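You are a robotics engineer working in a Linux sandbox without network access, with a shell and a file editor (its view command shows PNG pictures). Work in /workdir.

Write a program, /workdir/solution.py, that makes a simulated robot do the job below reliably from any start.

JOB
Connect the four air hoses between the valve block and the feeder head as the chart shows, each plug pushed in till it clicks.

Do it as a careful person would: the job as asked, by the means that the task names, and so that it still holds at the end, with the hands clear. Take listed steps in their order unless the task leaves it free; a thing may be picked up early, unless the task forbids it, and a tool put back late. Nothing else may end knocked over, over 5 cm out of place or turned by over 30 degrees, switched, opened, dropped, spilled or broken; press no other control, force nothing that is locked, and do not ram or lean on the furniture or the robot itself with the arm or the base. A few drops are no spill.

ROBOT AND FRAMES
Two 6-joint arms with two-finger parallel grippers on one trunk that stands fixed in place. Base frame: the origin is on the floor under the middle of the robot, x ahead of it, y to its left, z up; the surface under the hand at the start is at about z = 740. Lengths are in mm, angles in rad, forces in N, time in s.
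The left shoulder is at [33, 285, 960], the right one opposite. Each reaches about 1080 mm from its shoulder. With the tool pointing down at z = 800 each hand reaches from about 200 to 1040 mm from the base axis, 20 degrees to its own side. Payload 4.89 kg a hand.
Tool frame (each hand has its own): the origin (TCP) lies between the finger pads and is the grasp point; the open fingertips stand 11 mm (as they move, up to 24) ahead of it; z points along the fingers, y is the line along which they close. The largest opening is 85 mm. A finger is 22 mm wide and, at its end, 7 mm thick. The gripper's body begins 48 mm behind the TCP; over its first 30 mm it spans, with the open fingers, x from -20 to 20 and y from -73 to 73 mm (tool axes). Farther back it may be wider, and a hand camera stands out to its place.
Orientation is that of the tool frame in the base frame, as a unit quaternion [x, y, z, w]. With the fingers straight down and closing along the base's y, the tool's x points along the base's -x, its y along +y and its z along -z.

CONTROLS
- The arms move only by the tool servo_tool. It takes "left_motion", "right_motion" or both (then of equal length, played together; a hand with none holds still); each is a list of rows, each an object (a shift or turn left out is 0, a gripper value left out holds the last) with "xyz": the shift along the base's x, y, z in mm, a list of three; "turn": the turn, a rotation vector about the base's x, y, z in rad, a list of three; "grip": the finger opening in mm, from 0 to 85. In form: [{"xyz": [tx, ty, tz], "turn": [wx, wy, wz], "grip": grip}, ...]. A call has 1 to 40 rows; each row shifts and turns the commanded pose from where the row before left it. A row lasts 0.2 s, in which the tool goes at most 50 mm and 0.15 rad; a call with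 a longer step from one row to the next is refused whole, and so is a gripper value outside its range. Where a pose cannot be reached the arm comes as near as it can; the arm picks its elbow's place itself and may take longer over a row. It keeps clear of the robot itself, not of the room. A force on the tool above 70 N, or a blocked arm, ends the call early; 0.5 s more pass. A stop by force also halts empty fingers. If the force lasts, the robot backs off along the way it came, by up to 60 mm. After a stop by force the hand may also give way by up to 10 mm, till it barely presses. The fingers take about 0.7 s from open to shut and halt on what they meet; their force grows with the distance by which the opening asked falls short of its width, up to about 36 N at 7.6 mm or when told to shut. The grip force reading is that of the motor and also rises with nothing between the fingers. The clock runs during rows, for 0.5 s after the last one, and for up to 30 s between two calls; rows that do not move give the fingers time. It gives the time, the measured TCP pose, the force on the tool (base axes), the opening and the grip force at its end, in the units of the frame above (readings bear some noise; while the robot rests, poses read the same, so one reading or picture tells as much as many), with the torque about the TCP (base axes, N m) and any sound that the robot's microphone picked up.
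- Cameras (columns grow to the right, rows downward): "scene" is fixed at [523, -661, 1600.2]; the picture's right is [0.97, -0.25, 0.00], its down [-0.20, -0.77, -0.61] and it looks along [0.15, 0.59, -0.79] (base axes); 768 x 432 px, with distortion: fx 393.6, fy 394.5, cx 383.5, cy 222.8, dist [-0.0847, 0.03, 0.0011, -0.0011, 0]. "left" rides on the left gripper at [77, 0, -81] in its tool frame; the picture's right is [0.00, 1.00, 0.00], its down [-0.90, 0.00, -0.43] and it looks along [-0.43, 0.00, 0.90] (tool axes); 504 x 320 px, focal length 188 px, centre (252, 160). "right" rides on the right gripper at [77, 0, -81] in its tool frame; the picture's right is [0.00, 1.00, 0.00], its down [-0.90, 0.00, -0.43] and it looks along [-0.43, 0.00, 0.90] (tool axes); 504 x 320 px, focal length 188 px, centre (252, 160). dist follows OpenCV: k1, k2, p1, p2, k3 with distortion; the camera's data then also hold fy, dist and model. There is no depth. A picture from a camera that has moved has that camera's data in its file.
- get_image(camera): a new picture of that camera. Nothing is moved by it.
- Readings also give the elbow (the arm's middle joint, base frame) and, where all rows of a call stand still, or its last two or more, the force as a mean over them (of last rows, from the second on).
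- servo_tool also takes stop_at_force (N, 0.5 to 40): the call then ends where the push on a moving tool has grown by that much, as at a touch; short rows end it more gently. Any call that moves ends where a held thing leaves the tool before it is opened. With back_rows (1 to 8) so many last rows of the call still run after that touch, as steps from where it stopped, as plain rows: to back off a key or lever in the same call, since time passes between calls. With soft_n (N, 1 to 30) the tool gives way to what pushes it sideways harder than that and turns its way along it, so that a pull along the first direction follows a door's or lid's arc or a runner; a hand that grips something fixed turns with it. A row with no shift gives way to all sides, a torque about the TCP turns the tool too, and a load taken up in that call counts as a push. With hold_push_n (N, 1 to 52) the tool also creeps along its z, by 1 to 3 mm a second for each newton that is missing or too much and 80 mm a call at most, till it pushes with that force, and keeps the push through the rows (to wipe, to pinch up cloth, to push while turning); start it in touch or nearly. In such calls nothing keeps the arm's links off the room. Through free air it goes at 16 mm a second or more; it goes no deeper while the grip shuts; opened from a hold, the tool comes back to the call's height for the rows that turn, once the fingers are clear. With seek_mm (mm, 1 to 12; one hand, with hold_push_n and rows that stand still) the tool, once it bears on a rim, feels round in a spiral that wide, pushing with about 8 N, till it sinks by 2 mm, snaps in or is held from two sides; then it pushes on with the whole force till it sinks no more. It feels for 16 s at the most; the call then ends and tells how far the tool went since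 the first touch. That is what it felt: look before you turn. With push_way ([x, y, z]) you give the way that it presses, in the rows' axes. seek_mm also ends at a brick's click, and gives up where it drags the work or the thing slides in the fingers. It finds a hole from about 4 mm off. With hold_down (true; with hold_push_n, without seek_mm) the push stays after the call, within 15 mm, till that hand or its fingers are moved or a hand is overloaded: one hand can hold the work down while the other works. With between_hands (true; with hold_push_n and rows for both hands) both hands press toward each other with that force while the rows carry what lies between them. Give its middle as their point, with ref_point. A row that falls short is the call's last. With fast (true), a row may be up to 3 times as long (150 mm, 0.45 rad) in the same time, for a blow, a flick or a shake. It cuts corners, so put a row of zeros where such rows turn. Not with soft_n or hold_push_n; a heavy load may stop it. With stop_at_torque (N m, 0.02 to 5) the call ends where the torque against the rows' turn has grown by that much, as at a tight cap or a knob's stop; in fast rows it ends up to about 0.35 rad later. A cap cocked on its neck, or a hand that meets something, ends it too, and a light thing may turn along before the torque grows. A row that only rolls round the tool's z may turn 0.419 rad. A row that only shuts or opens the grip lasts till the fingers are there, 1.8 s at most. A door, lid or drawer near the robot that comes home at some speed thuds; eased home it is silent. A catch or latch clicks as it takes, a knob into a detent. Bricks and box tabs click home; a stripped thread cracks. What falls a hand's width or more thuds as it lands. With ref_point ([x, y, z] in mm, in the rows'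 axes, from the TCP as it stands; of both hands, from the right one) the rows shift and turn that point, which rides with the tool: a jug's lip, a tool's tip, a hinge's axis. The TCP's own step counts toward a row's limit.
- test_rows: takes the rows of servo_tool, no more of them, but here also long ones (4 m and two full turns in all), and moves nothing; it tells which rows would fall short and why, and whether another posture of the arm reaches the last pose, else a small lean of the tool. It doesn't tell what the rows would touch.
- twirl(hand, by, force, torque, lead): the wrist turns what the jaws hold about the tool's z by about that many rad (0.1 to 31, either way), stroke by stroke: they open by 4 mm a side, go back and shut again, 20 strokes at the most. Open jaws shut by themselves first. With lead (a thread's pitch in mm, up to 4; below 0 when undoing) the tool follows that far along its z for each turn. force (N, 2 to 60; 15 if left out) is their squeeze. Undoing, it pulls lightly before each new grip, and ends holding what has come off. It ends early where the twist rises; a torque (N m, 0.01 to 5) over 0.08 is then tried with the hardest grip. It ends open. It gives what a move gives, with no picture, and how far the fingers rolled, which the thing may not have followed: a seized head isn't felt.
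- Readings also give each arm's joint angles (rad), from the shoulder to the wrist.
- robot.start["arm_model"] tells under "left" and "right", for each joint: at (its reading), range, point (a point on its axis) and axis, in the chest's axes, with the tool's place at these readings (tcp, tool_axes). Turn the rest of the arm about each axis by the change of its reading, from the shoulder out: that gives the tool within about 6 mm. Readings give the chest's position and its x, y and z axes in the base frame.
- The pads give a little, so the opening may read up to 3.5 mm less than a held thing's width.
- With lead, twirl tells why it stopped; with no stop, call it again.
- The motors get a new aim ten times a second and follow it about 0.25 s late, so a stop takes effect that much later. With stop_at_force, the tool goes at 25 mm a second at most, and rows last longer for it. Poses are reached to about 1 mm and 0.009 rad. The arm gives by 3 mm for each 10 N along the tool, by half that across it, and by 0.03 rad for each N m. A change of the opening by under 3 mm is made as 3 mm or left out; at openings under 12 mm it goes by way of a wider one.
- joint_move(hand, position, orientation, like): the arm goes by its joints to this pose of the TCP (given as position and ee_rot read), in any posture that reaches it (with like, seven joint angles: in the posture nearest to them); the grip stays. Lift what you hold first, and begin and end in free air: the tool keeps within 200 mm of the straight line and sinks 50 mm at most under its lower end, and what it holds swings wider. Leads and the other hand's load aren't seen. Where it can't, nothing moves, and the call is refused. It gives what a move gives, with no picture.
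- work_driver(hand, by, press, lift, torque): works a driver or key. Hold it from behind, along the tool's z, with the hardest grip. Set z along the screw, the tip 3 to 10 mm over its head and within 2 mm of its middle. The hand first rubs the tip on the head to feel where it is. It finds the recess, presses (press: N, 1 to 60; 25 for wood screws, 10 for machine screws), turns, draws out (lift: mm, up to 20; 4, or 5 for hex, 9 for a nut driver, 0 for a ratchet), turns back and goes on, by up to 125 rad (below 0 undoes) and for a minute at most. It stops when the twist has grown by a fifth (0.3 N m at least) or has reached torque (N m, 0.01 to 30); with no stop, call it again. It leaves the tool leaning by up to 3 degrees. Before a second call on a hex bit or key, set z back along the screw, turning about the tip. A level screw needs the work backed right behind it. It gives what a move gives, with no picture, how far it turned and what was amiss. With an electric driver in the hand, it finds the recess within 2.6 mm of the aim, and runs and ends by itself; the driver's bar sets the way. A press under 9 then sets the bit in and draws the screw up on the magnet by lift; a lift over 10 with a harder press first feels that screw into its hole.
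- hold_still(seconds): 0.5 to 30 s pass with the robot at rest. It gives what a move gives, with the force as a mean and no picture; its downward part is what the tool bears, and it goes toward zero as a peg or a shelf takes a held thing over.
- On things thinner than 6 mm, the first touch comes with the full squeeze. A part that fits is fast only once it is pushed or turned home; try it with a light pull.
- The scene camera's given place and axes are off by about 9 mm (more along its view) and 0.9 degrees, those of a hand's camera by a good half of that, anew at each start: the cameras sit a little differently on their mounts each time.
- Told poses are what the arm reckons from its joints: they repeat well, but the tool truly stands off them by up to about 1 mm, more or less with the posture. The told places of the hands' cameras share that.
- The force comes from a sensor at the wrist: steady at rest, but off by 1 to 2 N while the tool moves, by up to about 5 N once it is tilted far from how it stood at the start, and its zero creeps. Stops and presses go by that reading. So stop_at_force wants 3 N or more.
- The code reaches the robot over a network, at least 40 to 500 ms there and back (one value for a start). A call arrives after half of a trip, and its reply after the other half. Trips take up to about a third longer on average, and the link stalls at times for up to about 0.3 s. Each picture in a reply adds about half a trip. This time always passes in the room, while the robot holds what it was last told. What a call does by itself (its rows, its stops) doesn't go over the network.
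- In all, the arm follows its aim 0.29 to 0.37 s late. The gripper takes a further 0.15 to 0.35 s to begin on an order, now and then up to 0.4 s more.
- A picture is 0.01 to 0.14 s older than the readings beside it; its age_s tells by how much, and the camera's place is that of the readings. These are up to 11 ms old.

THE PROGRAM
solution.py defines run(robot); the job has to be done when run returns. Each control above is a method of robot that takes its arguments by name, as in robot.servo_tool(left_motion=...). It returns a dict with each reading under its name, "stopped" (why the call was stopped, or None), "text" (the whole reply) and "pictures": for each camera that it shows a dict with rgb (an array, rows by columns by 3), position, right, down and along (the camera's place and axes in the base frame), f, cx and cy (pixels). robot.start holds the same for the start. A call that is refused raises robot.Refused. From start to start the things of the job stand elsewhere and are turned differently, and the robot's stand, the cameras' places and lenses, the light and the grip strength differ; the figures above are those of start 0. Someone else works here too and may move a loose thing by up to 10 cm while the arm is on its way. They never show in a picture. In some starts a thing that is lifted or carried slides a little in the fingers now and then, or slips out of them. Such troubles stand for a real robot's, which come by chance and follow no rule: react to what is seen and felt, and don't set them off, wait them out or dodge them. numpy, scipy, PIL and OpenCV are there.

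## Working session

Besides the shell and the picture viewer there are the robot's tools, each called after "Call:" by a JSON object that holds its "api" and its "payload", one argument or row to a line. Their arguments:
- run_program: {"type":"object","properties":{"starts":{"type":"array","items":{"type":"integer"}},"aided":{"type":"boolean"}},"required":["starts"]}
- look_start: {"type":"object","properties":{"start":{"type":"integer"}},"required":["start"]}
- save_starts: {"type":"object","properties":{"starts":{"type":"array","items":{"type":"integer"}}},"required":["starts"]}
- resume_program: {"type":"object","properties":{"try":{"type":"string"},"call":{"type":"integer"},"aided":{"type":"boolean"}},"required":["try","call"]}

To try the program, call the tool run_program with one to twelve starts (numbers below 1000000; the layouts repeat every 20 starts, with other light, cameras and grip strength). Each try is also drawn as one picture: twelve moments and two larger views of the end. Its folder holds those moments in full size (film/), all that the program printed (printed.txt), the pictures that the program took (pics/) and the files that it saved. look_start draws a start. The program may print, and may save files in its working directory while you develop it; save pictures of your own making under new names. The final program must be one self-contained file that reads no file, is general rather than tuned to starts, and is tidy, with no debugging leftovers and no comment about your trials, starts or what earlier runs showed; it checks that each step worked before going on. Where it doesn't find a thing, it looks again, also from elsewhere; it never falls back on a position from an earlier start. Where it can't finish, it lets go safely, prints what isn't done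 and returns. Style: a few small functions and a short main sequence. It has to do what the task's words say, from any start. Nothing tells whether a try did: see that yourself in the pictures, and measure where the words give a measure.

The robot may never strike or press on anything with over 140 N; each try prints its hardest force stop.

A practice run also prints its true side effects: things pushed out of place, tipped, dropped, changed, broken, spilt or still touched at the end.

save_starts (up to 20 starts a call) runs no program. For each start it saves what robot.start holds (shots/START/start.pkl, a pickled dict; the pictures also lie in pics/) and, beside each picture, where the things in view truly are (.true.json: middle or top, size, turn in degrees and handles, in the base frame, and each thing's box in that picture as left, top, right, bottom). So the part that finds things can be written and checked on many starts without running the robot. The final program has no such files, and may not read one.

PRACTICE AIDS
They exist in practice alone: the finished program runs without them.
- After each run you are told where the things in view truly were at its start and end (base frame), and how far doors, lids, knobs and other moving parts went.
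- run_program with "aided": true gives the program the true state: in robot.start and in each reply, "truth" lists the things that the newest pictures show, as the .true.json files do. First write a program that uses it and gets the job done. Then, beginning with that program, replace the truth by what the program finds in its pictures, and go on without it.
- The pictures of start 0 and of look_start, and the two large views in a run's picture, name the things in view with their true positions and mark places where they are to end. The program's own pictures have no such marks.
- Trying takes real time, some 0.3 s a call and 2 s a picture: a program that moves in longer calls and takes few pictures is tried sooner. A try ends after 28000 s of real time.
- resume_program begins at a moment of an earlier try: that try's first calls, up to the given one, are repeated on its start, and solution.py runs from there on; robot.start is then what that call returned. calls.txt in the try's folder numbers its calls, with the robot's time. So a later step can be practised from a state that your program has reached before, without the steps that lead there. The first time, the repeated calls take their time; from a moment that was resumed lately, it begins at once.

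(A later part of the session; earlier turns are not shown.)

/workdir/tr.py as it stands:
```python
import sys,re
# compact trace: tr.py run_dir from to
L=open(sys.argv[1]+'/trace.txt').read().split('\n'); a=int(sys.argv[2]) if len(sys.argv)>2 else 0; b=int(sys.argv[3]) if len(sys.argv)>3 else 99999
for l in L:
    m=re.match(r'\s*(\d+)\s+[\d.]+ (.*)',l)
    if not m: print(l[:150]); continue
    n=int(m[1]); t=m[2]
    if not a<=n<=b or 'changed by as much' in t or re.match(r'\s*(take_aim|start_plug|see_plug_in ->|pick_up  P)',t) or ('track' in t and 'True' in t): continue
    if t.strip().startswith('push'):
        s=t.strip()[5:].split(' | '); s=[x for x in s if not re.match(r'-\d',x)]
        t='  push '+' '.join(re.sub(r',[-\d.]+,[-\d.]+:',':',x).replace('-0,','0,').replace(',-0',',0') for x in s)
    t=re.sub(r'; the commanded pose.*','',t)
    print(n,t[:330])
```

Call:
{"api": "run_program", "payload": {
  "starts": [1,0,2,5],
  "aided": true
}}

```text
start 1: the program ran to its end; ended at 931 s after 661 calls; force stops 0; side effects: none; picture: runs/013_start1/film.png
truly, at the start (base frame, mm): red hose middle [525.0, 312.0, 743.0]; red plug middle [534.0, 174.0, 747.0], turned 163.0 degrees; red plug middle [439.0, 204.0, 747.0], turned 163.0 degrees; yellow hose middle [658.0, -195.0, 743.0]; yellow plug middle [795.0, -211.0, 747.0], turned -118.0 degrees; yellow plug middle [748.0, -299.0, 747.0], turned -118.0 degrees; blue hose middle [627.0, 469.0, 743.0]; blue plug middle [732.0, 558.0, 747.0], turned -71.0 degrees; blue plug middle [764.0, 463.0, 747.0], turned -71.0 degrees; green hose middle [503.0, -151.0, 743.0]; green plug middle [462.0, -20.0, 747.0], turned -4.0 degrees; green plug middle [561.0, -26.0, 747.0], turned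 -4.0 degrees; feeder head middle [703.0, 13.0, 805.0], turned -117.0 degrees; valve block middle [683.0, 250.0, 801.0], turned -75.0 degrees
truly, at the end (base frame, mm): red hose middle [528.0, 163.0, 763.0]; red plug middle [612.0, 302.0, 787.0], turned -74.0 degrees; red plug middle [667.0, 57.0, 788.0], turned -117.0 degrees; yellow hose middle [507.0, 116.0, 756.0]; yellow plug middle [624.0, 258.0, 787.0], turned -75.0 degrees; yellow plug middle [603.0, -46.0, 747.0], turned -131.0 degrees; blue hose middle [514.0, 136.0, 757.0]; blue plug middle [599.0, 314.0, 748.0], turned -45.0 degrees; blue plug middle [626.0, -25.0, 788.0], turned -117.0 degrees; green hose middle [527.0, 100.0, 765.0]; green plug middle [651.0, 170.0, 788.0], turned -75.0 degrees; green plug middle [646.0, 15.0, 788.0], turned -116.0 degrees
red hose: the left hand fell short of its goal
the right hand fell short of its goal
red hose: the left hand fell short of its goal
the right hand fell short of its goal
red hose: the left hand fell short of its goal
the right hand fell short of its goal
red hose: the left hand fell short of its goal
the right hand fell short of its goal
red hose: the left hand fell short of its goal
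the right hand fell short of its goal
blue hose: the plug is no longer where it was seen
blue hose: there is no room for the fingers at the plug
blue hose: there is no room for the fingers at the plug
blue hose: there is no room for the fingers at the plug
blue hose: there is no room for the fingers at the plug
blue hose: there is no room for the fingers at the plug
blue hose: there is no room for the fingers at the plug
blue hose: there is no room for the fingers at the plug
yellow hose: the left hand fell short of its goal
the right hand fell short of its goal
yellow hose: the left hand fell short of its goal
the right hand fell short of its goal
yellow hose: the left hand fell short of its goal
the right hand fell short of its goal
yellow hose: the left hand fell short of its goal
the right hand fell short of its goal
yellow hose: the left hand fell short of its goal
the right hand fell short of its goal
yellow hose: the left hand fell short of its goal
the right hand fell short of its goal
yellow hose: the left hand fell short of its goal
the right hand fell short of its goal
yellow hose: the left hand fell short of its goal
the right hand fell short of its goal
Not done: red at 1, blue at 3, yellow at 2, yellow at LIFT

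start 0: the program ran to its end; ended at 863 s after 613 calls; force stops 0; side effects: none; picture: runs/013_start0/film.png
truly, at the start (base frame, mm): red hose middle [652.0, 181.0, 746.0]; red plug middle [689.0, 46.0, 747.0], turned 169.0 degrees; red plug middle [590.0, 64.0, 747.0], turned 169.0 degrees; yellow hose middle [580.0, -433.0, 743.0]; yellow plug middle [678.0, -335.0, 747.0], turned -67.0 degrees; yellow plug middle [718.0, -427.0, 747.0], turned -66.0 degrees; blue hose middle [609.0, 238.0, 743.0]; blue plug middle [689.0, 350.0, 747.0], turned -57.0 degrees; blue plug middle [744.0, 266.0, 747.0], turned -57.0 degrees; green hose middle [549.0, -201.0, 743.0]; green plug middle [540.0, -63.0, 747.0], turned -17.0 degrees; green plug middle [635.0, -93.0, 747.0], turned -17.0 degrees; feeder head middle [749.0, -157.0, 805.0], turned -117.0 degrees; valve block middle [773.0, 95.0, 801.0], turned -80.0 degrees
truly, at the end (base frame, mm): red hose middle [634.0, 10.0, 777.0]; red plug middle [710.0, 154.0, 788.0], turned -81.0 degrees; red plug middle [713.0, -113.0, 788.0], turned -116.0 degrees; yellow hose middle [604.0, 23.0, 771.0]; yellow plug middle [719.0, 109.0, 788.0], turned -79.0 degrees; yellow plug middle [734.0, -72.0, 787.0], turned -116.0 degrees; blue hose middle [589.0, -44.0, 763.0]; blue plug middle [726.0, 63.0, 788.0], turned -80.0 degrees; blue plug middle [672.0, -195.0, 788.0], turned -117.0 degrees; green hose middle [602.0, -25.0, 771.0]; green plug middle [734.0, 18.0, 788.0], turned -80.0 degrees; green plug middle [693.0, -154.0, 788.0], turned -118.0 degrees
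yellow hose: the right hand was stopped: stopped in row 3 (right hand): the force on the tool changed by as much as was asked; the commanded pose now lies on the row's line, as far along as the tool got
yellow hose: the right hand was stopped: stopped in row 3 (right hand): the force on the tool changed by as much as was asked; the commanded pose now lies on the row's line, as far along as the tool got
yellow hose: the right hand was stopped: stopped in row 4 (right hand): the force on the tool changed by as much as was asked; the commanded pose now lies on the row's line, as far along as the tool got
yellow hose: the right hand was stopped: stopped in row 2 (right hand): the force on the tool changed by as much as was asked; the commanded pose now lies on the row's line, as far along as the tool got
All four hoses are connected.

start 2: the program ran to its end; ended at 1667 s after 1135 calls; force stops 1, the hardest at 137 N; side effects: air valves tipped; air head tipped; air head was pushed out of place; air valves was pushed out of place; picture: runs/013_start2/film.png
truly, at the start (base frame, mm): red hose middle [465.0, 86.0, 743.0]; red plug middle [522.0, -40.0, 747.0], turned -177.0 degrees; red plug middle [423.0, -45.0, 747.0], turned -177.0 degrees; yellow hose middle [458.0, -446.0, 743.0]; yellow plug middle [578.0, -379.0, 747.0], turned -82.0 degrees; yellow plug middle [592.0, -478.0, 747.0], turned -82.0 degrees; blue hose middle [658.0, 272.0, 743.0]; blue plug middle [796.0, 267.0, 747.0], turned -113.0 degrees; blue plug middle [757.0, 175.0, 747.0], turned -113.0 degrees; green hose middle [528.0, -283.0, 743.0]; green plug middle [438.0, -179.0, 747.0], turned 20.0 degrees; green plug middle [532.0, -145.0, 747.0], turned 20.0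 degrees; valve block middle [631.0, 24.0, 801.0], turned -80.0 degrees; feeder head middle [655.0, -197.0, 805.0], turned -90.0 degrees
truly, at the end (base frame, mm): red hose middle [420.0, -115.0, 839.0]; red plug middle [500.0, -121.0, 761.0], turned 159.0 degrees; red plug middle [407.0, -269.0, 837.0], turned 32.0 degrees; yellow hose middle [422.0, -96.0, 746.0]; yellow plug middle [404.0, -104.0, 557.0], turned 5.0 degrees; yellow plug middle [574.0, -73.0, 754.0], turned 13.0 degrees; blue hose middle [396.0, -249.0, 871.0]; blue plug middle [501.0, -262.0, 831.0], turned -10.0 degrees; green hose middle [457.0, -123.0, 859.0]; green plug middle [549.0, 14.0, 832.0], turned 20.0 degrees; green plug middle [456.0, -254.0, 831.0], turned -15.0 degrees; feeder head middle [436.0, -234.0, 780.0], turned -10.0 degrees
blue hose: a block is not to be seen
blue hose: no loose blue plug is to be seen
blue hose: the right hand was stopped: stopped in row 3 (right hand): the force on the tool passed its limit at 137 N (the readings are from after the stop); the commanded pose is now the measured one
blue hose: no loose blue plug is to be seen
blue hose: no loose blue plug is to be seen
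blue hose: no loose blue plug is to be seen
blue hose: no loose blue plug is to be seen
blue hose: no loose blue plug is to be seen
yellow hose: a block is not to be seen
yellow hose: the right hand was stopped: stopped in row 2 (right hand): the force on the tool changed by as much as was asked; the commanded pose now lies on the row's line, as far along as the tool got
yellow hose: the right hand was stopped: stopped in row 3 (right hand): the force on the tool changed by as much as was asked; the commanded pose now lies on the row's line, as far along as the tool got
yellow hose: the right hand was stopped: stopped in row 4 (right hand): the force on the tool changed by as much as was asked; the commanded pose now lies on the row's line, as far along as the tool got
yellow hose: the right hand was stopped: stopped in row 3 (right hand): the force on the tool changed by as much as was asked; the commanded pose now lies on the row's line, as far along as the tool got
yellow hose: the right hand was stopped: stopped in row 4 (right hand): the force on the tool changed by as much as was asked; the commanded pose now lies on the row's line, as far along as the tool got
yellow hose: the right hand was stopped: stopped in row 2 (right hand): the force on the tool changed by as much as was asked; the commanded pose now lies on the row's line, as far along as the tool got
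yellow hose: the right hand was stopped: stopped in row 2 (right hand): the force on the tool changed by as much as was asked; the commanded pose now lies on the row's line, as far along as the tool got
yellow hose: the right hand was stopped: stopped in row 3 (right hand): the force on the tool changed by as much as was asked; the commanded pose now lies on the row's line, as far along as the tool got
Not done: blue at 3, yellow at 2, yellow at LIFT

start 5: the program ran to its end; ended at 438 s after 323 calls; force stops 0; side effects: none; picture: runs/013_start5/film.png
truly, at the start (base frame, mm): red hose middle [551.0, 297.0, 743.0]; red plug middle [630.0, 184.0, 747.0], turned -166.0 degrees; red plug middle [533.0, 161.0, 747.0], turned -166.0 degrees; yellow hose middle [689.0, -330.0, 743.0]; yellow plug middle [765.0, -215.0, 747.0], turned -55.0 degrees; yellow plug middle [823.0, -296.0, 747.0], turned -54.0 degrees; blue hose middle [750.0, 427.0, 743.0]; blue plug middle [869.0, 496.0, 747.0], turned -81.0 degrees; blue plug middle [885.0, 398.0, 747.0], turned -81.0 degrees; green hose middle [569.0, -135.0, 743.0]; green plug middle [526.0, -4.0, 747.0], turned -3.0 degrees; green plug middle [626.0, -9.0, 747.0], turned -3.0 degrees; valve block middle [785.0, 262.0, 801.0], turned -70.0 degrees
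truly, at the end (base frame, mm): red hose middle [605.0, 160.0, 764.0]; red plug middle [714.0, 308.0, 788.0], turned -69.0 degrees; red plug middle [716.0, 40.0, 788.0], turned -86.0 degrees; yellow hose middle [689.0, -330.0, 743.0]; yellow plug middle [765.0, -215.0, 747.0], turned -55.0 degrees; yellow plug middle [823.0, -296.0, 747.0], turned -54.0 degrees; blue hose middle [750.0, 427.0, 743.0]; green hose middle [613.0, 108.0, 755.0]; green plug middle [763.0, 179.0, 787.0], turned -69.0 degrees; green plug middle [706.0, 14.0, 747.0], turned -101.0 degrees; valve block middle [786.0, 262.0, 801.0], turned -69.0 degrees; feeder head middle [770.0, 21.0, 805.0], turned -85.0 degrees; hose chart middle [1008.0, 77.0, 873.0], turned -98.0 degrees

the right hand fell short of its goal
green hose: the right hand fell short of its goal
the right hand fell short of its goal
green hose: the right hand fell short of its goal
the right hand fell short of its goal
green hose: the right hand fell short of its goal
the right hand fell short of its goal
green hose: the right hand fell short of its goal
the right hand fell short of its goal
green hose: the right hand fell short of its goal
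the right hand fell short of its goal
blue hose: the right hand fell short of its goal
the right hand fell short of its goal
blue hose: the right hand fell short of its goal
the right hand fell short of its goal
blue hose: the right hand fell short of its goal
the right hand fell short of its goal
blue hose: the right hand fell short of its goal
the right hand fell short of its goal
blue hose: the right hand fell short of its goal
the right hand fell short of its goal
blue hose: the right hand fell short of its goal
the right hand fell short of its goal
blue hose: the right hand fell short of its goal
the right hand fell short of its goal
blue hose: the right hand fell short of its goal
the right hand fell short of its goal
blue hose: the right hand fell short of its goal
the right hand fell short of its goal
yellow hose: the left hand fell short of its goal
the right hand fell short of its goal
yellow hose: the left hand fell short of its goal
the right hand fell short of its goal
yellow hose: the left hand fell short of its goal
the right hand fell short of its goal
yellow hose: the left hand fell short of its goal
the right hand fell short of its goal
yellow hose: the left hand fell short of its goal
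the right hand fell short of its goal
yellow hose: the left hand fell short of its goal
the right hand fell short of its goal
yellow hose: the left hand fell short of its goal
the right hand fell short of its goal
yellow hose: the left hand fell short of its goal
the right hand fell short of its goal
yellow hose: the left hand fell short of its goal
the right hand fell short of its goal
Traceback (most recent call last):
  File "solution.py", line 1031, in run
    try: _run(_Proxy(robot))
         ~~~~^^^^^^^^^^^^^^^
  File "solution.py", line 964, in run
    arm.park()
    ~~~~~~~~^^
  File "solution.py", line 498, in park
    self.move(gate)
    ~~~~~~~~~^^^^^^
  File "solution.py", line 476, in move
    raise Setback(f"the {self.name} hand fell short of its goal")
<run_path>.Setback: the left hand fell short of its goal
```

```bash
cd /workdir; ls -l --time-style=full-iso runs/013_start*/solution.py runs/013_start*/trace.txt | awk '{print $7,$9}'; python3 tr.py runs/013_start2 0 420 | cut -c1-260 | grep -v "touch_down\|connect" | awk '!s[substr($0,5)]++' | tail -n 42
```

```text
06:18:50.444946304 runs/013_start0/solution.py
06:40:21.648938114 runs/013_start0/trace.txt
06:18:50.281463177 runs/013_start1/solution.py
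06:35:59.318157936 runs/013_start1/trace.txt
06:18:49.236420719 runs/013_start2/solution.py
06:48:47.863801757 runs/013_start2/trace.txt
06:18:50.823880105 runs/013_start5/solution.py
06:25:54.509831428 runs/013_start5/trace.txt
149   push 0.1:0,0,0 1.6:3,1,1 2.4:4,1,1 4.2:4,-1,1 5.1:4,0,1 6.1:6,1,1 6.8:8,-1,0 7.3:11,0,0 9.0:12,0,1 10.0:12,-1,0 11.8:12,0,0snap 11.8:0,-1,-4
160  fit [v25 v26] P(437.9,-180.6,747.3 y109.5 p-4.4 s0.83) moved[-0.12, -0.23, -0.09] err[1.08, 0.62, -0.61] dy-0.5 truepitch0
160  fit [v25 v26] P(530.5,-146.8,751.3 y106.3 p-9.1 s0.54) moved[0.19, 1.21, 3.89] err[0.52, 2.13, 4.42] dy-3.7 truepitch0
163   fit [v25 v26 v27] P(437.7,-180.6,747.5 y109.4 p-0.7 s0.83) moved[0.08, 0.22, 0.19] err[1.13, 0.85, -0.49] dy-0.6 truepitch0
168  pick_up -> G(right [109.0, 0.0, 15.0] o24.0 True w14.7)
168  bring_to  right green@4
172   fit [v28] P(556.3,-34.4,887.0 y11.0 p-0.9 s0.86) moved[-2.31, 0.19, 0.01] err[-3.16, 0.66, -0.07] dy1.0 truepitch0 free [-4.0, 0.13, 1.19]-1.3
191   push 0.3:0,0,0 1.7:3,1,1 2.2:6,1,1 3.0:8,-1,1 4.7:6,0,-1 5.6:7,2,1 6.3:9,0,0 6.7:13,-1,1 7.5:16,0,1 8.1:19,-1,2 8.1:1,0,-3
194  press_home  green@4
200    fit [v30 v31] P(585.4,-52.4,787.6 y8.5 p0.5 s0.88) moved[-1.87, 0.81, -0.08] err[-1.97, 1.27, -0.33] dy-0.5 truepitch1
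220   push 6.6:0,0,0 6.6:4,-1,1 6.6:7,0,1 6.7:13,0,1 6.6:16,-1,1 6.7:18,0,1 8.1:18,-1,0 9.3:20,-1,0 11.8:22,0,0 16.0:18,1,0snap 16.0:-2,2,0
233  fit [v32 v33] P(574.9,-126.7,747.2 y18.9 p2.9 s0.84) moved[-0.6, 0.36, -0.19] err[-0.74, 0.29, -0.75] dy0.9 truepitch0
236   fit [v32 v33 v34] P(575.1,-126.9,746.0 y18.9 p2.4 s0.85) moved[0.12, -0.22, -1.23] err[-0.6, 0.07, -1.99] dy0.9 truepitch0
241  pick_up -> G(right [-21.0, 0.0, 15.0] o36.0 True w14.7)
241  bring_to  right green@BLOW
245   fit [v35] P(572.3,-195.7,888.4 y-0.8 p0.5 s0.86) moved[-0.16, 0.58, -0.0] err[-2.18, 1.21, -0.61] dy0.2 truepitch0 free [0.53, 0.61, -0.49]0.7
266   push 0.3:0,0,0 2.5:0,0,0 3.0:2,1,0 4.5:3,1,0 5.7:3,1,0 7.0:4,0,1 8.4:6,0,1 8.6:8,1,1 9.1:10,1,2 10.5:10,-1,0 11.6:10,-1,-1 13.6:12,0,2snap 13.5:-1,0,-1
291  fit [v41 v42] P(754.1,177.0,747.3 y-23.2 p1.5 s0.84) moved[-3.03, 1.32, -0.09] err[-0.9, 0.68, 0.33] dy-0.2 truepitch0
291  fit [v41 v42] P(793.2,269.0,747.5 y-23.8 p1.8 s0.85) moved[-3.87, 1.02, 0.09] err[-0.81, 0.72, 0.51] dy-0.8 truepitch0
294   fit [v41 v42 v43] P(754.0,177.1,747.2 y-23.4 p-0.1 s0.85) moved[-0.11, 0.06, -0.1] err[-1.03, 0.74, 0.21] dy-0.4 truepitch0
299  pick_up -> G(left [-23.0, 0.0, 15.0] o24.0 True w14.7)
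299  bring_to  left blue@FOOT
305   fit [v44] P(569.0,-241.1,888.2 y-1.3 p-0.9 s0.86) moved[-1.72, 1.03, 0.0] err[-2.48, 0.8, 0.21] dy-1.3 truepitch0 free [-3.39, 1.06, 1.14]-1.3
325   push 0.2:1,0,0 0.9:3,0,1 1.9:4,0,0 2.6:6,0,0 4.8:4,1,0 5.4:5,0,0 5.8:7,1,0 6.5:10,0,1 7.1:13,0,1 9.4:13,1,0 10.8:13,0,0snap 10.9:1,-1,-1
336  fit [v46 v47] P(526.1,59.5,747.9 y38.9 p1.0 s0.84) moved[-1.58, 0.43, 0.47] err[-0.7, 0.71, -0.11] dy-0.1 truepitch0
339   fit [v46 v47 v48] P(525.9,60.0,746.7 y39.7 p-0.4 s0.81) moved[0.12, 0.43, -1.19] err[-0.54, 1.14, -1.31] dy0.7 truepitch0
344  pick_up -> G(right [39.0, 0.0, 15.0] o24.0 True w14.7)
344  bring_to  right blue@3
348   track B(590.7,17.9,787.7 y10.4) [v49] False n=0
348   relocate  right B(590.7,17.9,787.7 y10.4)
351    track B(590.7,17.9,787.7 y10.4) [v50] False n=0
353    track B(590.7,17.9,787.7 y10.4) [v51] False n=0
356    track B(590.7,17.9,787.7 y10.4) [v52] False n=0
356    !! relocate: a block is not to be seen
356   !! take_aim: a block is not to be seen
356  let_go 
359    . right [409.3, -265.2, 1061.7] F[11.9, 14.8, -16.1] w14.7 heard: pop
376    . right [672.7, -121.4, 945.0] F[-0.4, 0.1, -0.4] w84.8 heard: thud
412  fit [v69 v70] P(406.5,-230.7,789.3 y17.3 p-19.1 s0.83) moved[13.95, 29.94, 41.85] err[-1.52, 3.98, 0.83] dy-93.7 truepitch-23
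417     . right [392.7, -234.5, 838.1] F[-0.8, 1.6, 2.3] w23.7 stopped in row 3 (right hand): the force on the tool passed its limit at 137 N (the readings are from after the stop)
418   !! pick_up: the right hand was stopped: stopped in row 3 (right hand): the force on the tool passed its limit at 137 N (the readings are from after the stop)
```

```bash
cd /workdir && for s in 1 5; do grep survey runs/013_start$s/trace.txt | cut -c1-140; python3 tr.py runs/013_start$s | grep -m1 -B5 -A3 "fell short" | cut -c1-220; done; grep -h survey runs/013_start[02]/trace.txt | cut -c1-140
```

```text
  31   39.0 survey [B(643.6,239.7,787.7 y15.0) B(666.3,31.4,787.5 y-26.5)][[545.19, 723.28] [545.19, -469.64]][[-1.928, -0.489, 4.129, -0.00
130  bring_to  left red@1
134   fit [v27] P(590.3,273.9,888.0 y16.3 p-1.2 s0.89) moved[-0.44, 0.55, 0.02] err[-1.09, 0.92, 0.0] dy1.3 truepitch0 free [-3.05, 0.52, 1.8]-2.2
155   push 1.4:0,0,0 2.9:2,1,0 3.9:4,1,0 4.4:6,1,1 6.2:6,1,1 7.5:7,1,1 7.8:9,1,0 8.0:12,0,2 9.0:14,0,1 9.4:17,2,1 9.8:20,1,1 9.9:2,-1,-3
158  press_home  red@1
167    fit [v29 v30] P(610.2,302.0,787.3 y14.2 p1.4 s0.88) moved[-1.13, 0.84, -0.09] err[0.49, -0.5, -0.66] dy0.2 truepitch0
174   !! press_home: the left hand fell short of its goal
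174  let_go 
177  press_home  red@1
186    fit [v31 v32] P(609.9,301.4,787.4 y16.0 p1.1 s0.88) moved[-1.16, -0.06, 0.05] err[0.29, -0.05, -0.57] dy1.0 truepitch0
  31   42.8 survey [B(747.7,247.2,787.6 y20.5) B(730.3,17.1,787.8 y4.6)][[647.25, 721.52] [647.25, -473.27]][[0.013, -6.552, 2.586, 0.0, -0.
138   fit [v26] P(723.1,188.0,888.0 y20.8 p-1.5 s0.82) moved[-2.79, -0.51, 0.0] err[-3.24, -1.02, 1.88] dy-0.2 truepitch0 free [-1.91, -0.56, -0.54]-1.2
157   push 0.5:5,0,1 1.0:8,0,2 3.7:6,0,1 4.2:8,1,2 4.5:10,0,0 5.2:14,2,1 5.8:16,0,1 6.3:19,1,2 7.2:20,0,1 7.2:1,-3,-2
160  press_home  green@4
169    fit [v28 v29] P(755.3,176.6,787.7 y20.1 p1.1 s0.88) moved[-1.85, 0.32, -0.01] err[-0.51, -0.44, 0.76] dy0.1 truepitch2
187   push 6.6:0,0,0 6.6:3,-1,0 6.7:7,-1,1 6.7:14,-1,1 6.7:19,0,1 7.4:20,-2,1 11.1:21,0,0 12.6:21,0,1snap 12.6:-3,3,-2
193   !! press_home: the left hand fell short of its goal
193  let_go 
198  let_go 
203  let_go 
  31   36.8 survey [B(732.9,87.6,787.4 y10.4) B(713.0,-139.0,787.6 y-26.3)][[646.22, 570.22] [646.22, -623.25]][[1.42, -3.549, -2.432, -0.00
  31   37.8 survey [B(591.3,17.9,787.6 y10.1) B(613.6,-196.4,787.6 y-0.2)][[547.74, 523.48] [547.74, -669.58]][[1.985, -2.065, 1.371, -0.006
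```

```bash
cd /workdir && wc -l src/*.py && cat src/a_geom.py src/b_view.py src/c_plug.py
```

```text
  109 src/a_geom.py
   48 src/b_view.py
   86 src/c_plug.py
  126 src/d_block.py
  139 src/e_arm.py
  124 src/f_cell.py
  119 src/g_pick.py
  147 src/h_insert.py
   68 src/i_main.py
   68 src/z_dev.py
 1034 total
"""Connect the four air hoses between the valve block and the feeder head.

Lengths are in mm, angles in rad, forces in N, all in the robot's base frame.
"""
from dataclasses import dataclass
from itertools import product

import cv2
import numpy as np
from scipy.optimize import least_squares
from scipy.spatial.transform import Rotation
from scipy.special import expit

# The chart, and each block's ports from left to right.
CHART = {"red": ("1", "CARRY"), "green": ("4", "BLOW"), "blue": ("3", "FOOT"), "yellow": ("2", "LIFT")}
PORT_NAMES = (("1", "2", "3", "4"), ("LIFT", "CARRY", "BLOW", "FOOT"))

BENCH = 740.0
PORT_Z, PORT_PITCH, RING_IN, RING_OUT = BENCH + 47.6, 46.0, 4.7, 10.4
# A plug's parts: (from, to, radius) along its axis, from the middle of the barrel.
BARREL, COLLAR, NOSE, HOSE_END = (-13, 13, 7.4), (-22, -13, 5.1), (13, 27, 3.25), (-32, -22, 2.5)
LYING_Z = BENCH + BARREL[2]
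PAINT = {"red": (180, 62, 58), "green": (70, 155, 90), "blue": (60, 100, 170),
         "yellow": (200, 178, 55), "brass": (165, 130, 62), "bench": (186, 180, 164)}

# The fingertips stand FINGER ahead of the TCP; a barrel is held GRIP ahead of it, with this lean.
FINGER, GRIP, LEAN = 23.3, 19.6, np.radians(15)
SEAT = 14.0  # how deep a nose goes in
PECKS = ((0, 2), (0, -2), (2, 0), (-2, 0), (0, 4), (0, -4), (2.5, 3), (-2.5, 3), (2.5, -3), (-2.5, -3))

SIDE = {"left": 1.0, "right": -1.0}
UP = np.array([0.0, 0.0, 1.0])
DEG = np.pi / 180


# ---------------------------------------------------------------- geometry

def heading(yaw, pitch=0.0):
    return np.array([np.cos(yaw) * np.cos(pitch), np.sin(yaw) * np.cos(pitch), np.sin(pitch)])


def left_of(yaw):
    return heading(yaw + np.pi / 2)


def bearing(vector):
    return np.arctan2(vector[1], vector[0])


def wrap(angle):
    return (angle + np.pi) % (2 * np.pi) - np.pi


def length(vector):
    return np.linalg.norm(vector, axis=-1)


def turned(rotation_vector):
    return Rotation.from_rotvec(rotation_vector).as_matrix()


def frame_of(yaw, roll=0.0, pitch=0.0):
    """Columns: ahead, left and up. Roll tips the up axis to the right, pitch lifts the front."""
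    return Rotation.from_euler("ZXY", [yaw, roll, -pitch]).as_matrix()


def tool_axes(yaw, roll=0.0, lean=0.0):
    """Fingers down and closing across the yaw; lean takes the wrist back, roll to the right."""
    return frame_of(yaw, roll, lean) * [-1, 1, -1]


def grid(*spans):
    """All combinations of the spans' values, with the coordinates in the last dimension."""
    return np.stack(np.meshgrid(*spans, indexing="ij"), -1)


@dataclass
class Pose:
    point: np.ndarray
    frame: np.ndarray
    score: float = 0.0

    axis = property(lambda self: self.frame[:, 0])
    yaw = property(lambda self: bearing(self.axis))
    pitch = property(lambda self: np.arcsin(self.axis[2]))

    def at(self, local):
        return self.point + np.asarray(local) @ self.frame.T

    def local(self, points):
        return (points - self.point) @ self.frame

    def shifted(self, *local):
        return Pose(self.at(local), self.frame)

    def raised(self, height):
        return Pose(self.point + height * UP, self.frame)

    def inverse(self):
        return Pose(-self.point @ self.frame, self.frame.T)

    def __mul__(self, other):
        return Pose(self.at(other.point), self.frame @ other.frame)


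class Setback(Exception):
    """A step did not work out and has to be tried again."""


# ---------------------------------------------------------------- pictures

class View:
    """A hand camera's picture, read with what its arm has learnt of the camera's mount and colour cast."""

    def __init__(self, arm, picture):
        self.arm, self.picture = arm, picture
        self.middle = np.array([picture["cx"], picture["cy"]]) - 0.5
        self.rgb = (picture["rgb"] / arm.cast).astype(np.float32)
        self.grey = self.rgb.mean(2)
        self.yellowness = np.clip(np.minimum(self.rgb[..., 0], 1.25 * self.rgb[..., 1]) - self.rgb[..., 2], 0, None)

    def camera(self):
        axes, mount = np.column_stack([self.picture[key] for key in ("right", "down", "along")]), self.arm.mount
        return self.picture["position"] + axes @ mount[:3], axes @ turned(mount[3:6]), self.picture["f"] * (1 + mount[6])

    eye = property(lambda self: self.camera()[0])

    def project(self, points):
        eye, axes, focal = self.camera()
        local = (points - eye) @ axes
        return local[..., :2] / np.maximum(local[..., 2:], 1e-3) * focal + self.middle

    def rays(self):
        _, axes, focal = self.camera()
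        pixels = grid(*map(np.arange, self.grey.shape))[..., ::-1]
        rays = np.insert((pixels - self.middle) / focal, 2, 1.0, axis=-1) @ axes.T
        return rays / length(rays)[..., None]

    def sample(self, image, points):
        """The image's values at a two-dimensional array of points."""
        pixels = np.clip(self.project(points), -1e4, 1e4).astype(np.float32)
        return cv2.remap(image, pixels[..., 0], pixels[..., 1], cv2.INTER_LINEAR)

    def tint(self, colour):
        """For each pixel, from 0 to 1, how clearly it has this colour, whatever its shade."""
        def chroma(rgb):
            return (rgb @ np.array([1, -0.5 + 0.866j, -0.5 - 0.866j])) / (np.max(rgb, -1) + 20)

        ratio = chroma(self.rgb) / chroma(np.array(PAINT[colour]))
        floor = 0.42 if colour == "blue" else 0.22
        return np.clip((ratio.real - 1.3 * abs(ratio.imag) - floor) / (0.8 - floor), 0, 1).astype(np.float32)

    def bare_bench(self):
        pale = self.grey > 0.55 * np.percentile(self.grey, 90)
        return (pale & (np.max([self.tint(colour) for colour in CHART], 0) < 0.3)).astype(np.float32)


# ---------------------------------------------------------------- seeing plugs

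def plug_likeness(view, tint, brass, centres, yaw):
    """How well a barrel with a nose before it and a hose behind it fits at each of the centres."""
    axis = heading(yaw)
    across = np.cross(centres - view.eye, axis)
    across /= length(across)[:, None]

    def probe(image, along, sideways):
        s, t = grid(along, sideways).reshape(-1, 2).T
        return view.sample(image, centres[:, None] + s[:, None] * axis + t[:, None] * across[:, None])

    barrel = probe(tint, (-9, -3, 3, 9), (-4.5, 0, 4.5)).mean(1)
    around = (probe(tint, (-9, 0, 9), (-12, 12)).mean(1) + probe(tint, (-24, 24), (-7, 7)).mean(1)) / 2
    hose = probe(tint, (-32, -38), (-3, 0, 3)).reshape(-1, 2, 3).max(2).mean(1)
    ends = hose + probe(brass, (20, 24), (0,)).mean(1) - probe(tint, (37, 43), (0,)).mean(1)
    return barrel * (0.6 + 0.2 * ends) - 0.7 * around


def lying_plugs(views, colour):
    """Rough poses, best first, of the plugs of this colour that all the views show at the bench's height."""
    maps = [(view, view.tint(colour), view.tint("brass")) for view in views]
    spots = grid(np.arange(-350, 350, 2.0), np.arange(-400, 400, 2.0), [0])[:, :, 0] + [*views[0].eye[:2], LYING_Z]
    solid = np.min([cv2.blur(view.sample(tint, spots), (5, 5)) for view, tint, _ in maps], 0)
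    centres = spots[solid > 0.55][:20000]
    if not len(centres):
        return []
    yaws = np.arange(-180, 180, 10) * DEG
    scores = np.array([np.mean([plug_likeness(*m, centres, yaw) for m in maps], 0) for yaw in yaws])
    best, plugs = scores.max(0), []
    while best.max() > 0.42:
        k = best.argmax()
        plugs.append(Pose(centres[k], frame_of(yaws[scores[:, k].argmax()]), best[k]))
        best[(length(centres - centres[k]) < 20) | (length(centres - plugs[-1].at([20, 0, 0])) < 12)] = 0
    return plugs


def coverage(eye, rays, plug, part, blur, swell=0.0):
    """How much of each ray's pixel a cylindrical part of the plug covers."""
    start, end, radius = part
    offset = eye - plug.point
    cos = rays @ plug.axis
    sin = np.sqrt(1 - cos ** 2) + 1e-6
    side = rays @ np.cross(plug.axis, offset) / sin
    along = (offset @ plug.axis - cos * (rays @ offset)) / sin ** 2
    chord = np.sqrt(np.maximum(radius ** 2 - side ** 2, 0))
    beyond = (abs(along - (start + end) / 2) - (end - start) / 2) * sin - chord * abs(cos)
    return expit((radius - abs(side)) / blur + swell) * expit(swell - beyond / blur)


def fit_plug(views, colour, guess, leeway):
    """Fit the plug's outline to the views; the score tells how much of the barrel shows its colour.

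    The leeway says how far the guess may be off along, across and up, and in yaw and pitch.
    """
    yellow = float(colour == "yellow")
    looks = {HOSE_END: (1, 0.7 * yellow), COLLAR: (0, 0), BARREL: (1, 0.7 * yellow), NOSE: (0.6 * yellow, 0.8)}
    samples = []
    for view in views:
        rays = view.rays()
        near = coverage(view.eye, rays, guess, (-29, 31, 13), 1.0) > 0.5
        seen = np.column_stack([view.tint(name)[near] for name in (colour, "brass")])
        samples.append((view.eye, rays[near], seen, 0.4 * length(guess.point - view.eye) / view.camera()[2]))

    def pose(x):
        x = x[:5] * leeway
        return guess * Pose(x[:3], frame_of(x[3], 0, x[4]))

    def draw(x, eye, rays, blur, paint):
        drawn = 0
        for part in sorted(looks, reverse=bool(guess.local(eye)[0] < 0)):
            cover = coverage(eye, rays, pose(x), part, blur, -x[5] if part == COLLAR else x[5])
            drawn = drawn + cover[:, None] * (np.array(paint(part)) - drawn)
        return drawn

    def misfit(x):
        return np.concatenate([(draw(x, eye, rays, blur, looks.get) - seen).ravel()
                               for eye, rays, seen, blur in samples] + [0.6 * x])

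    x = least_squares(misfit, np.zeros(6), loss="soft_l1", f_scale=0.5, max_nfev=30).x
    plug = pose(x)
    barrels = [(draw(x, eye, rays, blur, lambda part: [part == BARREL])[:, 0], seen[:, 0]) for eye, rays, seen, blur in samples]
    plug.score = min(barrel @ seen / (barrel.sum() + 2) for barrel, seen in barrels)
    return plug
```

```bash
cd /workdir && cat src/d_block.py src/e_arm.py
```

```text
# ---------------------------------------------------------------- seeing blocks

class Block:
    """A valve block or feeder head. Its pose lies amid its ports, with the axis pointing into them."""
    ACROSS = PORT_PITCH * np.array([1.5, 0.5, -0.5, -1.5])
    STEP = 0.5
    FACE = grid([0], np.arange(-100, 100, STEP), np.arange(-14, 34, STEP))[0]

    def __init__(self, place):
        self.place = np.array(place, float)  # x, y, z, yaw
        self.face = None
        self.plugged = set()

    pose = property(lambda self: Pose(self.place[:3], frame_of(self.place[3])))

    def boxes(self):
        """Body, fittings on top and plugs, each as (pose, lower corner, upper corner)."""
        corners = [((0, -100, -60), (80, 100, 37)), ((28, -88, 0), (68, 88, 83))]
        corners += [((-38, self.ACROSS[k] - 8, -8), (0, self.ACROSS[k] + 8, 8)) for k in self.plugged]
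        return [(self.pose, np.array(low), np.array(high)) for low, high in corners]


@dataclass
class Port:
    name: str
    colour: str
    block: Block
    index: int
    clicked: bool = False

    pose = property(lambda self: self.block.pose.shifted(0, Block.ACROSS[self.index], 0))
    plugged = property(lambda self: self.index in self.block.plugged)


def port_rows(view):
    """The two best rows of four yellow rings, as (score, block)."""
    step = 3.0
    spots = grid(np.arange(480, 980, step), np.arange(-450, 520, step), [PORT_Z])[:, :, 0]
    tint = view.yellowness / (view.rgb.max(2) + 20)
    circle = [heading(np.pi / 2, k * np.pi / 4) for k in range(8)]
    on = np.sort([view.sample(tint, spots + 7.3 * c) for c in circle], 0)[:6].mean(0)
    off = np.sort([view.sample(tint, spots + 15.0 * c) for c in circle], 0)[2:7].mean(0)
    ring = np.clip(on - off, -0.1, 0.3)
    yaws = np.arange(-60, 61, 2) * DEG
    scores = np.array([np.mean([cv2.warpAffine(ring, np.float32([[1, 0, v], [0, 1, u]]), ring.shape[::-1])
                                for u, v, _ in np.outer(Block.ACROSS / step, left_of(yaw))], 0) for yaw in yaws])
    rows = []
    for _ in range(2):
        k, i, j = np.unravel_index(scores.argmax(), scores.shape)
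        rows.append((scores[k, i, j], Block([*spots[i, j], yaws[k]])))
        scores[:, length(spots - spots[i, j]) < 170] = -1
    return rows


def match_mark(view, image, template, mark, reach):
    """Find a template of a block's face near the pose where it belongs. Gives the match and its pixel."""
    margin = int(reach / Block.STEP)
    spans = [(np.arange(size + 2 * margin) - (size - 1) / 2 - margin) * Block.STEP for size in template.shape]
    match = cv2.matchTemplate(view.sample(image, mark.at(grid([0], *spans)[0])), template, cv2.TM_CCOEFF_NORMED)
    i, j = np.array(np.unravel_index(match[1:-1, 1:-1].argmax(), np.array(match.shape) - 2)) + 1
    peaks = [k - margin + np.clip(0.5 * (a - c) / min(a - 2 * b + c, -1e-9), -1, 1)
             for k, (a, b, c) in ((i, match[i - 1:i + 2, j]), (j, match[i, j - 1:j + 2]))]
    return match[i, j], view.project(mark.at(np.array([0, *peaks]) * Block.STEP))


def sightings(views, block, reach):
    """The block's free rings and labels that show clearly, as (view, block, spot on the face, pixel)."""
    radius = length(grid(*2 * [np.arange(-26, 27) * Block.STEP]))
    ring = cv2.GaussianBlur(np.float32((radius > RING_IN) & (radius < RING_OUT)), (0, 0), 1.8)
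    found = []
    for view, (k, across) in product(views, enumerate(Block.ACROSS)):
        marks = [] if k in block.plugged else [(np.array([0, across, 0]), view.yellowness, ring)]
        if block.face is not None:
            column = int((across + 100) / Block.STEP)
            marks.append((np.array([0, across, 22]), view.grey, block.face[column - 38:column + 39, 51:94]))
        for spot, image, template in marks:
            mark = block.pose.shifted(*spot)
            towards = mark.local(view.eye)
            if length(towards) < 420 and -towards[0] > 0.35 * length(towards):
                match, pixel = match_mark(view, image, template, mark, reach)
                if match > (0.85 if reach < 5 else 0.75):
                    found.append((view, block, spot, pixel))
    return found


def adjust(blocks, views, reaches, arms=()):
    """Bring the blocks' places, and the given arms' camera mounts, into line with the marks seen."""
    unknowns = [block.place for block in blocks] + [arm.mount for arm in arms]
    expected = np.concatenate([[*block.place[:2], PORT_Z, block.place[3]] for block in blocks] + [np.zeros(7 * len(arms))])
    leeway = np.array([15, 15, 0.5, 0.05] * len(blocks) + [4, 4, 4, 0.008, 0.008, 0.008, 0.004] * len(arms))

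    def misfit(x):
        for unknown, values in zip(unknowns, np.split(x, np.cumsum([len(u) for u in unknowns]))):
            unknown[:] = values
        errors = [(view.project(block.pose.at(spot)) - pixel) / 0.4 for view, block, spot, pixel in seen]
        return np.concatenate(errors + [(x - expected) / leeway])

    for reach in reaches:
        seen = [sighting for block in blocks for sighting in sightings(views, block, reach)]
        misfit(least_squares(misfit, np.concatenate(unknowns), loss="soft_l1", x_scale=leeway).x)
    return seen


def search_face(view, block):
    """Look for the block's face in a wide range round its last place; move the block there if it shows."""
    image, face = cv2.GaussianBlur(view.grey, (0, 0), 1.0), cv2.blur(block.face, (5, 5))[::5, ::5]
    strip = grid([0], np.arange(-230, 230, 2.5), np.arange(-14, 34, 2.5))[0]
    hits = []
    for turn, depth in product(np.arange(-30, 31, 3) * DEG, np.arange(-126, 127, 3)):
        pose = block.pose * Pose(np.array([depth, 0, 0]), frame_of(turn))
        match = cv2.matchTemplate(view.sample(image, pose.at(strip)), face, cv2.TM_CCOEFF_NORMED)[:, 0]
        hits.append((match.max(), *pose.at([0, 2.5 * match.argmax() - 130, 0]), pose.yaw))
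    if max(hits)[0] > 0.5:
        block.place[:] = max(hits)[1:]


def track(block, views):
    """Update the block's place from its marks. Tells whether they confirm it."""
    before = block.place.copy()
    if len(adjust([block], views, (10, 3))) >= 4 and length(block.place[:2] - before[:2]) < 14 \
            and any(spot[2] for _, _, spot, _ in sightings(views, block, 3)):
        return True
    block.place[:] = before
    return False


# ---------------------------------------------------------------- the arms

def clearance(points, blocks):
    """Each point's distance from the nearest part of the blocks."""
    gaps = []
    for pose, low, high in (box for block in blocks for box in block.boxes()):
        outside = np.maximum(low - pose.local(points), pose.local(points) - high)
        gaps.append(length(np.maximum(outside, 0)) + np.minimum(outside.max(-1), 0))
    return np.min(gaps, 0)


def hand_outline(opening):
    """Points on the gripper and its camera, in the tool's frame."""
    back = np.arange(0, 140, 6.0)
    half_x = np.interp(back, [42, 46, 92, 98], [11, 20, 20, 38])
    half_y = np.interp(back, [14, 16, 37, 51, 88, 110], [opening / 2 + 7, opening / 2 + 13, opening / 2 + 13,
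                                                         31 + 0.45 * opening, 61 + 0.13 * opening, 60])
    edge = [(u, v) for u, v in product(np.linspace(-1, 1, 7), np.linspace(-1, 1, 9)) if max(abs(u), abs(v)) == 1]
    body = [(u * x, v * y, FINGER - s) for s, x, y in zip(back, half_x, half_y) for u, v in edge]
    boxes = [grid([64, 100], [-15, 15], [-110, -74]), grid([-57], [-18, 18], [-140, -92])]
    return np.vstack([body] + [box.reshape(-1, 3) for box in boxes])


class Arm:
    def __init__(self, robot, name):
        self.robot, self.name, self.side, self.reading = robot, name, SIDE[name], robot.start
        self.shoulder = np.add(robot.start["chest position"], robot.start["arm_model"][name]["point"][0])
        self.mount, self.cast = np.zeros(7), np.ones(3)
        self.corner = None  # beyond this x and y stand the machines beside the bench
        self.clicks = 0
        self.held = None  # the pose of a plug in the tool's frame

    @property
    def pose(self):
        return Pose(np.array(self.reading[self.name + "_position"]),
                    Rotation.from_quat(self.reading[self.name + "_ee_rot"]).as_matrix())

    @property
    def force(self):
        return np.array(self.reading.get(self.name + "_mean force", self.reading[self.name + "_contact_force"]))

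    width = property(lambda self: self.reading[self.name + "_width"])

    def look(self):
        return View(self, self.robot.get_image(camera=self.name)["pictures"][self.name])

    def forearm(self, pose):
        """The shoulder's turn for a pose of the tool, and the forearm's end as seen from the shoulder."""
        wrist = pose.at([0, 0, -242]) - self.shoulder
        turn = bearing(wrist) + self.side * np.arcsin(min(134 / length(wrist[:2]), 1))
        link = np.cross(pose.frame[:, 2], left_of(turn))
        return turn, wrist + 134 * self.side * left_of(turn) - 100 * link / length(link)

    def stretch(self, pose):
        return length(self.forearm(pose)[1])

    def angles(self, pose):
        """The tool's yaw, roll and lean, with the yaw counted the way that the wrist can turn."""
        yaw, roll, pitch = Rotation.from_matrix(pose.frame * [-1, 1, -1]).as_euler("ZXY")
        turn = self.forearm(pose)[0]
        return np.array([turn + wrap(yaw - turn), roll, -pitch])

    def reaches(self, pose):
        turn, end = self.forearm(pose)
        links = np.linspace(self.shoulder, self.shoulder + end, 20)[:, :2]
        strikes = self.corner is not None and np.any(np.all((links - self.corner) * [1, self.side] > -70, axis=1))
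        return length(end) < 795 and abs(self.angles(pose)[0] - turn) < 2.85 and not strikes

    def within_reach(self, pose):
        """The pose, drawn towards the middle of the robot's front as far as is needed."""
        way = np.array([480, 150 * self.side, pose.point[2]]) - pose.point
        poses = [Pose(pose.point + share * way, pose.frame) for share in np.linspace(0, 1, 30)]
        return next((pose for pose in poses if self.reaches(pose)), poses[-1])

    def servo(self, rows, **options):
        try:
            self.reading = self.robot.servo_tool(**{self.name + "_motion": rows}, **options)
        except self.robot.Refused as refusal:
            raise Setback(f"a move was refused: {refusal}")
        self.clicks += "snap" in str(self.reading.get("heard", ""))
        return self.reading["stopped"]

    def shift(self, vector, rows=1, **options):
        return self.servo([{"xyz": (np.asarray(vector) / rows).tolist()}] * rows, **options)

    def grip(self, opening):
        self.servo([{"grip": opening}])

    def move(self, goal, step=40, grip=None, guard=None):
        """Go straight to a pose of the tool. A guard is the force at which the way counts as barred."""
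        for _ in range(2):
            start, first, last = self.pose, self.angles(self.pose), self.angles(goal)
            count = int(min(max(length(goal.point - start.point) / step, abs(last - first).sum() / 0.13), 39)) + 1
            frames = [start.frame] + [tool_axes(*angles) for angles in np.linspace(first, last, count + 1)[1:]]
            rows = [{"xyz": ((goal.point - start.point) / count).tolist(),
                     "turn": Rotation.from_matrix(after @ before.T).as_rotvec().tolist()}
                    for before, after in zip(frames, frames[1:])]
            rows[0].update({} if grip is None else {"grip": grip})
            stopped = self.servo(rows, **({"stop_at_force": guard} if guard else {}))
            if stopped:
                back = start.point - self.pose.point
                self.shift(back * min(1, 15 / (length(back) + 1)), rows=2)
                raise Setback(f"the {self.name} hand was stopped: {stopped}")
            if length(goal.point - self.pose.point) < 2.5:
                return
        if length(goal.point - self.pose.point) > 6:
            raise Setback(f"the {self.name} hand fell short of its goal")

    def rise(self, height=BENCH + 200):
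        """Draw back along the fingers, then go up to where nothing stands in the way."""
        if self.pose.point[2] < min(height, BENCH + 130) - 10:
            self.move(self.pose.shifted(0, 0, -70), step=20)
        if self.pose.point[2] < height - 10:
            self.move(self.pose.raised(height - self.pose.point[2]))

    def fly(self, goal, grip=None):
        """Go to a pose over the top of everything on the bench."""
        self.park(False)
        self.rise()
        self.move(goal.raised(max(BENCH + 200 - goal.point[2], 0)), grip=grip)
        if goal.point[2] < BENCH + 195:
            self.move(goal)

    def park(self, parked=True):
        """Go to or leave the place beside the robot, by a way that keeps the forearm from the machines."""
        gate, home = (Pose(np.array([x, y * self.side, BENCH + 320]), tool_axes(0)) for x, y in ((410, 270), (370, 460)))
        if parked != (length(self.pose.point - home.point) < 30):
            self.rise()
            self.move(gate)
            if parked:
                self.move(home)

    def carry(self, plug, **options):
        """Move the held plug to a pose."""
        self.move(plug * self.held.inverse(), **options)
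        if self.width < 8:
            raise Setback("the plug slipped out")
```

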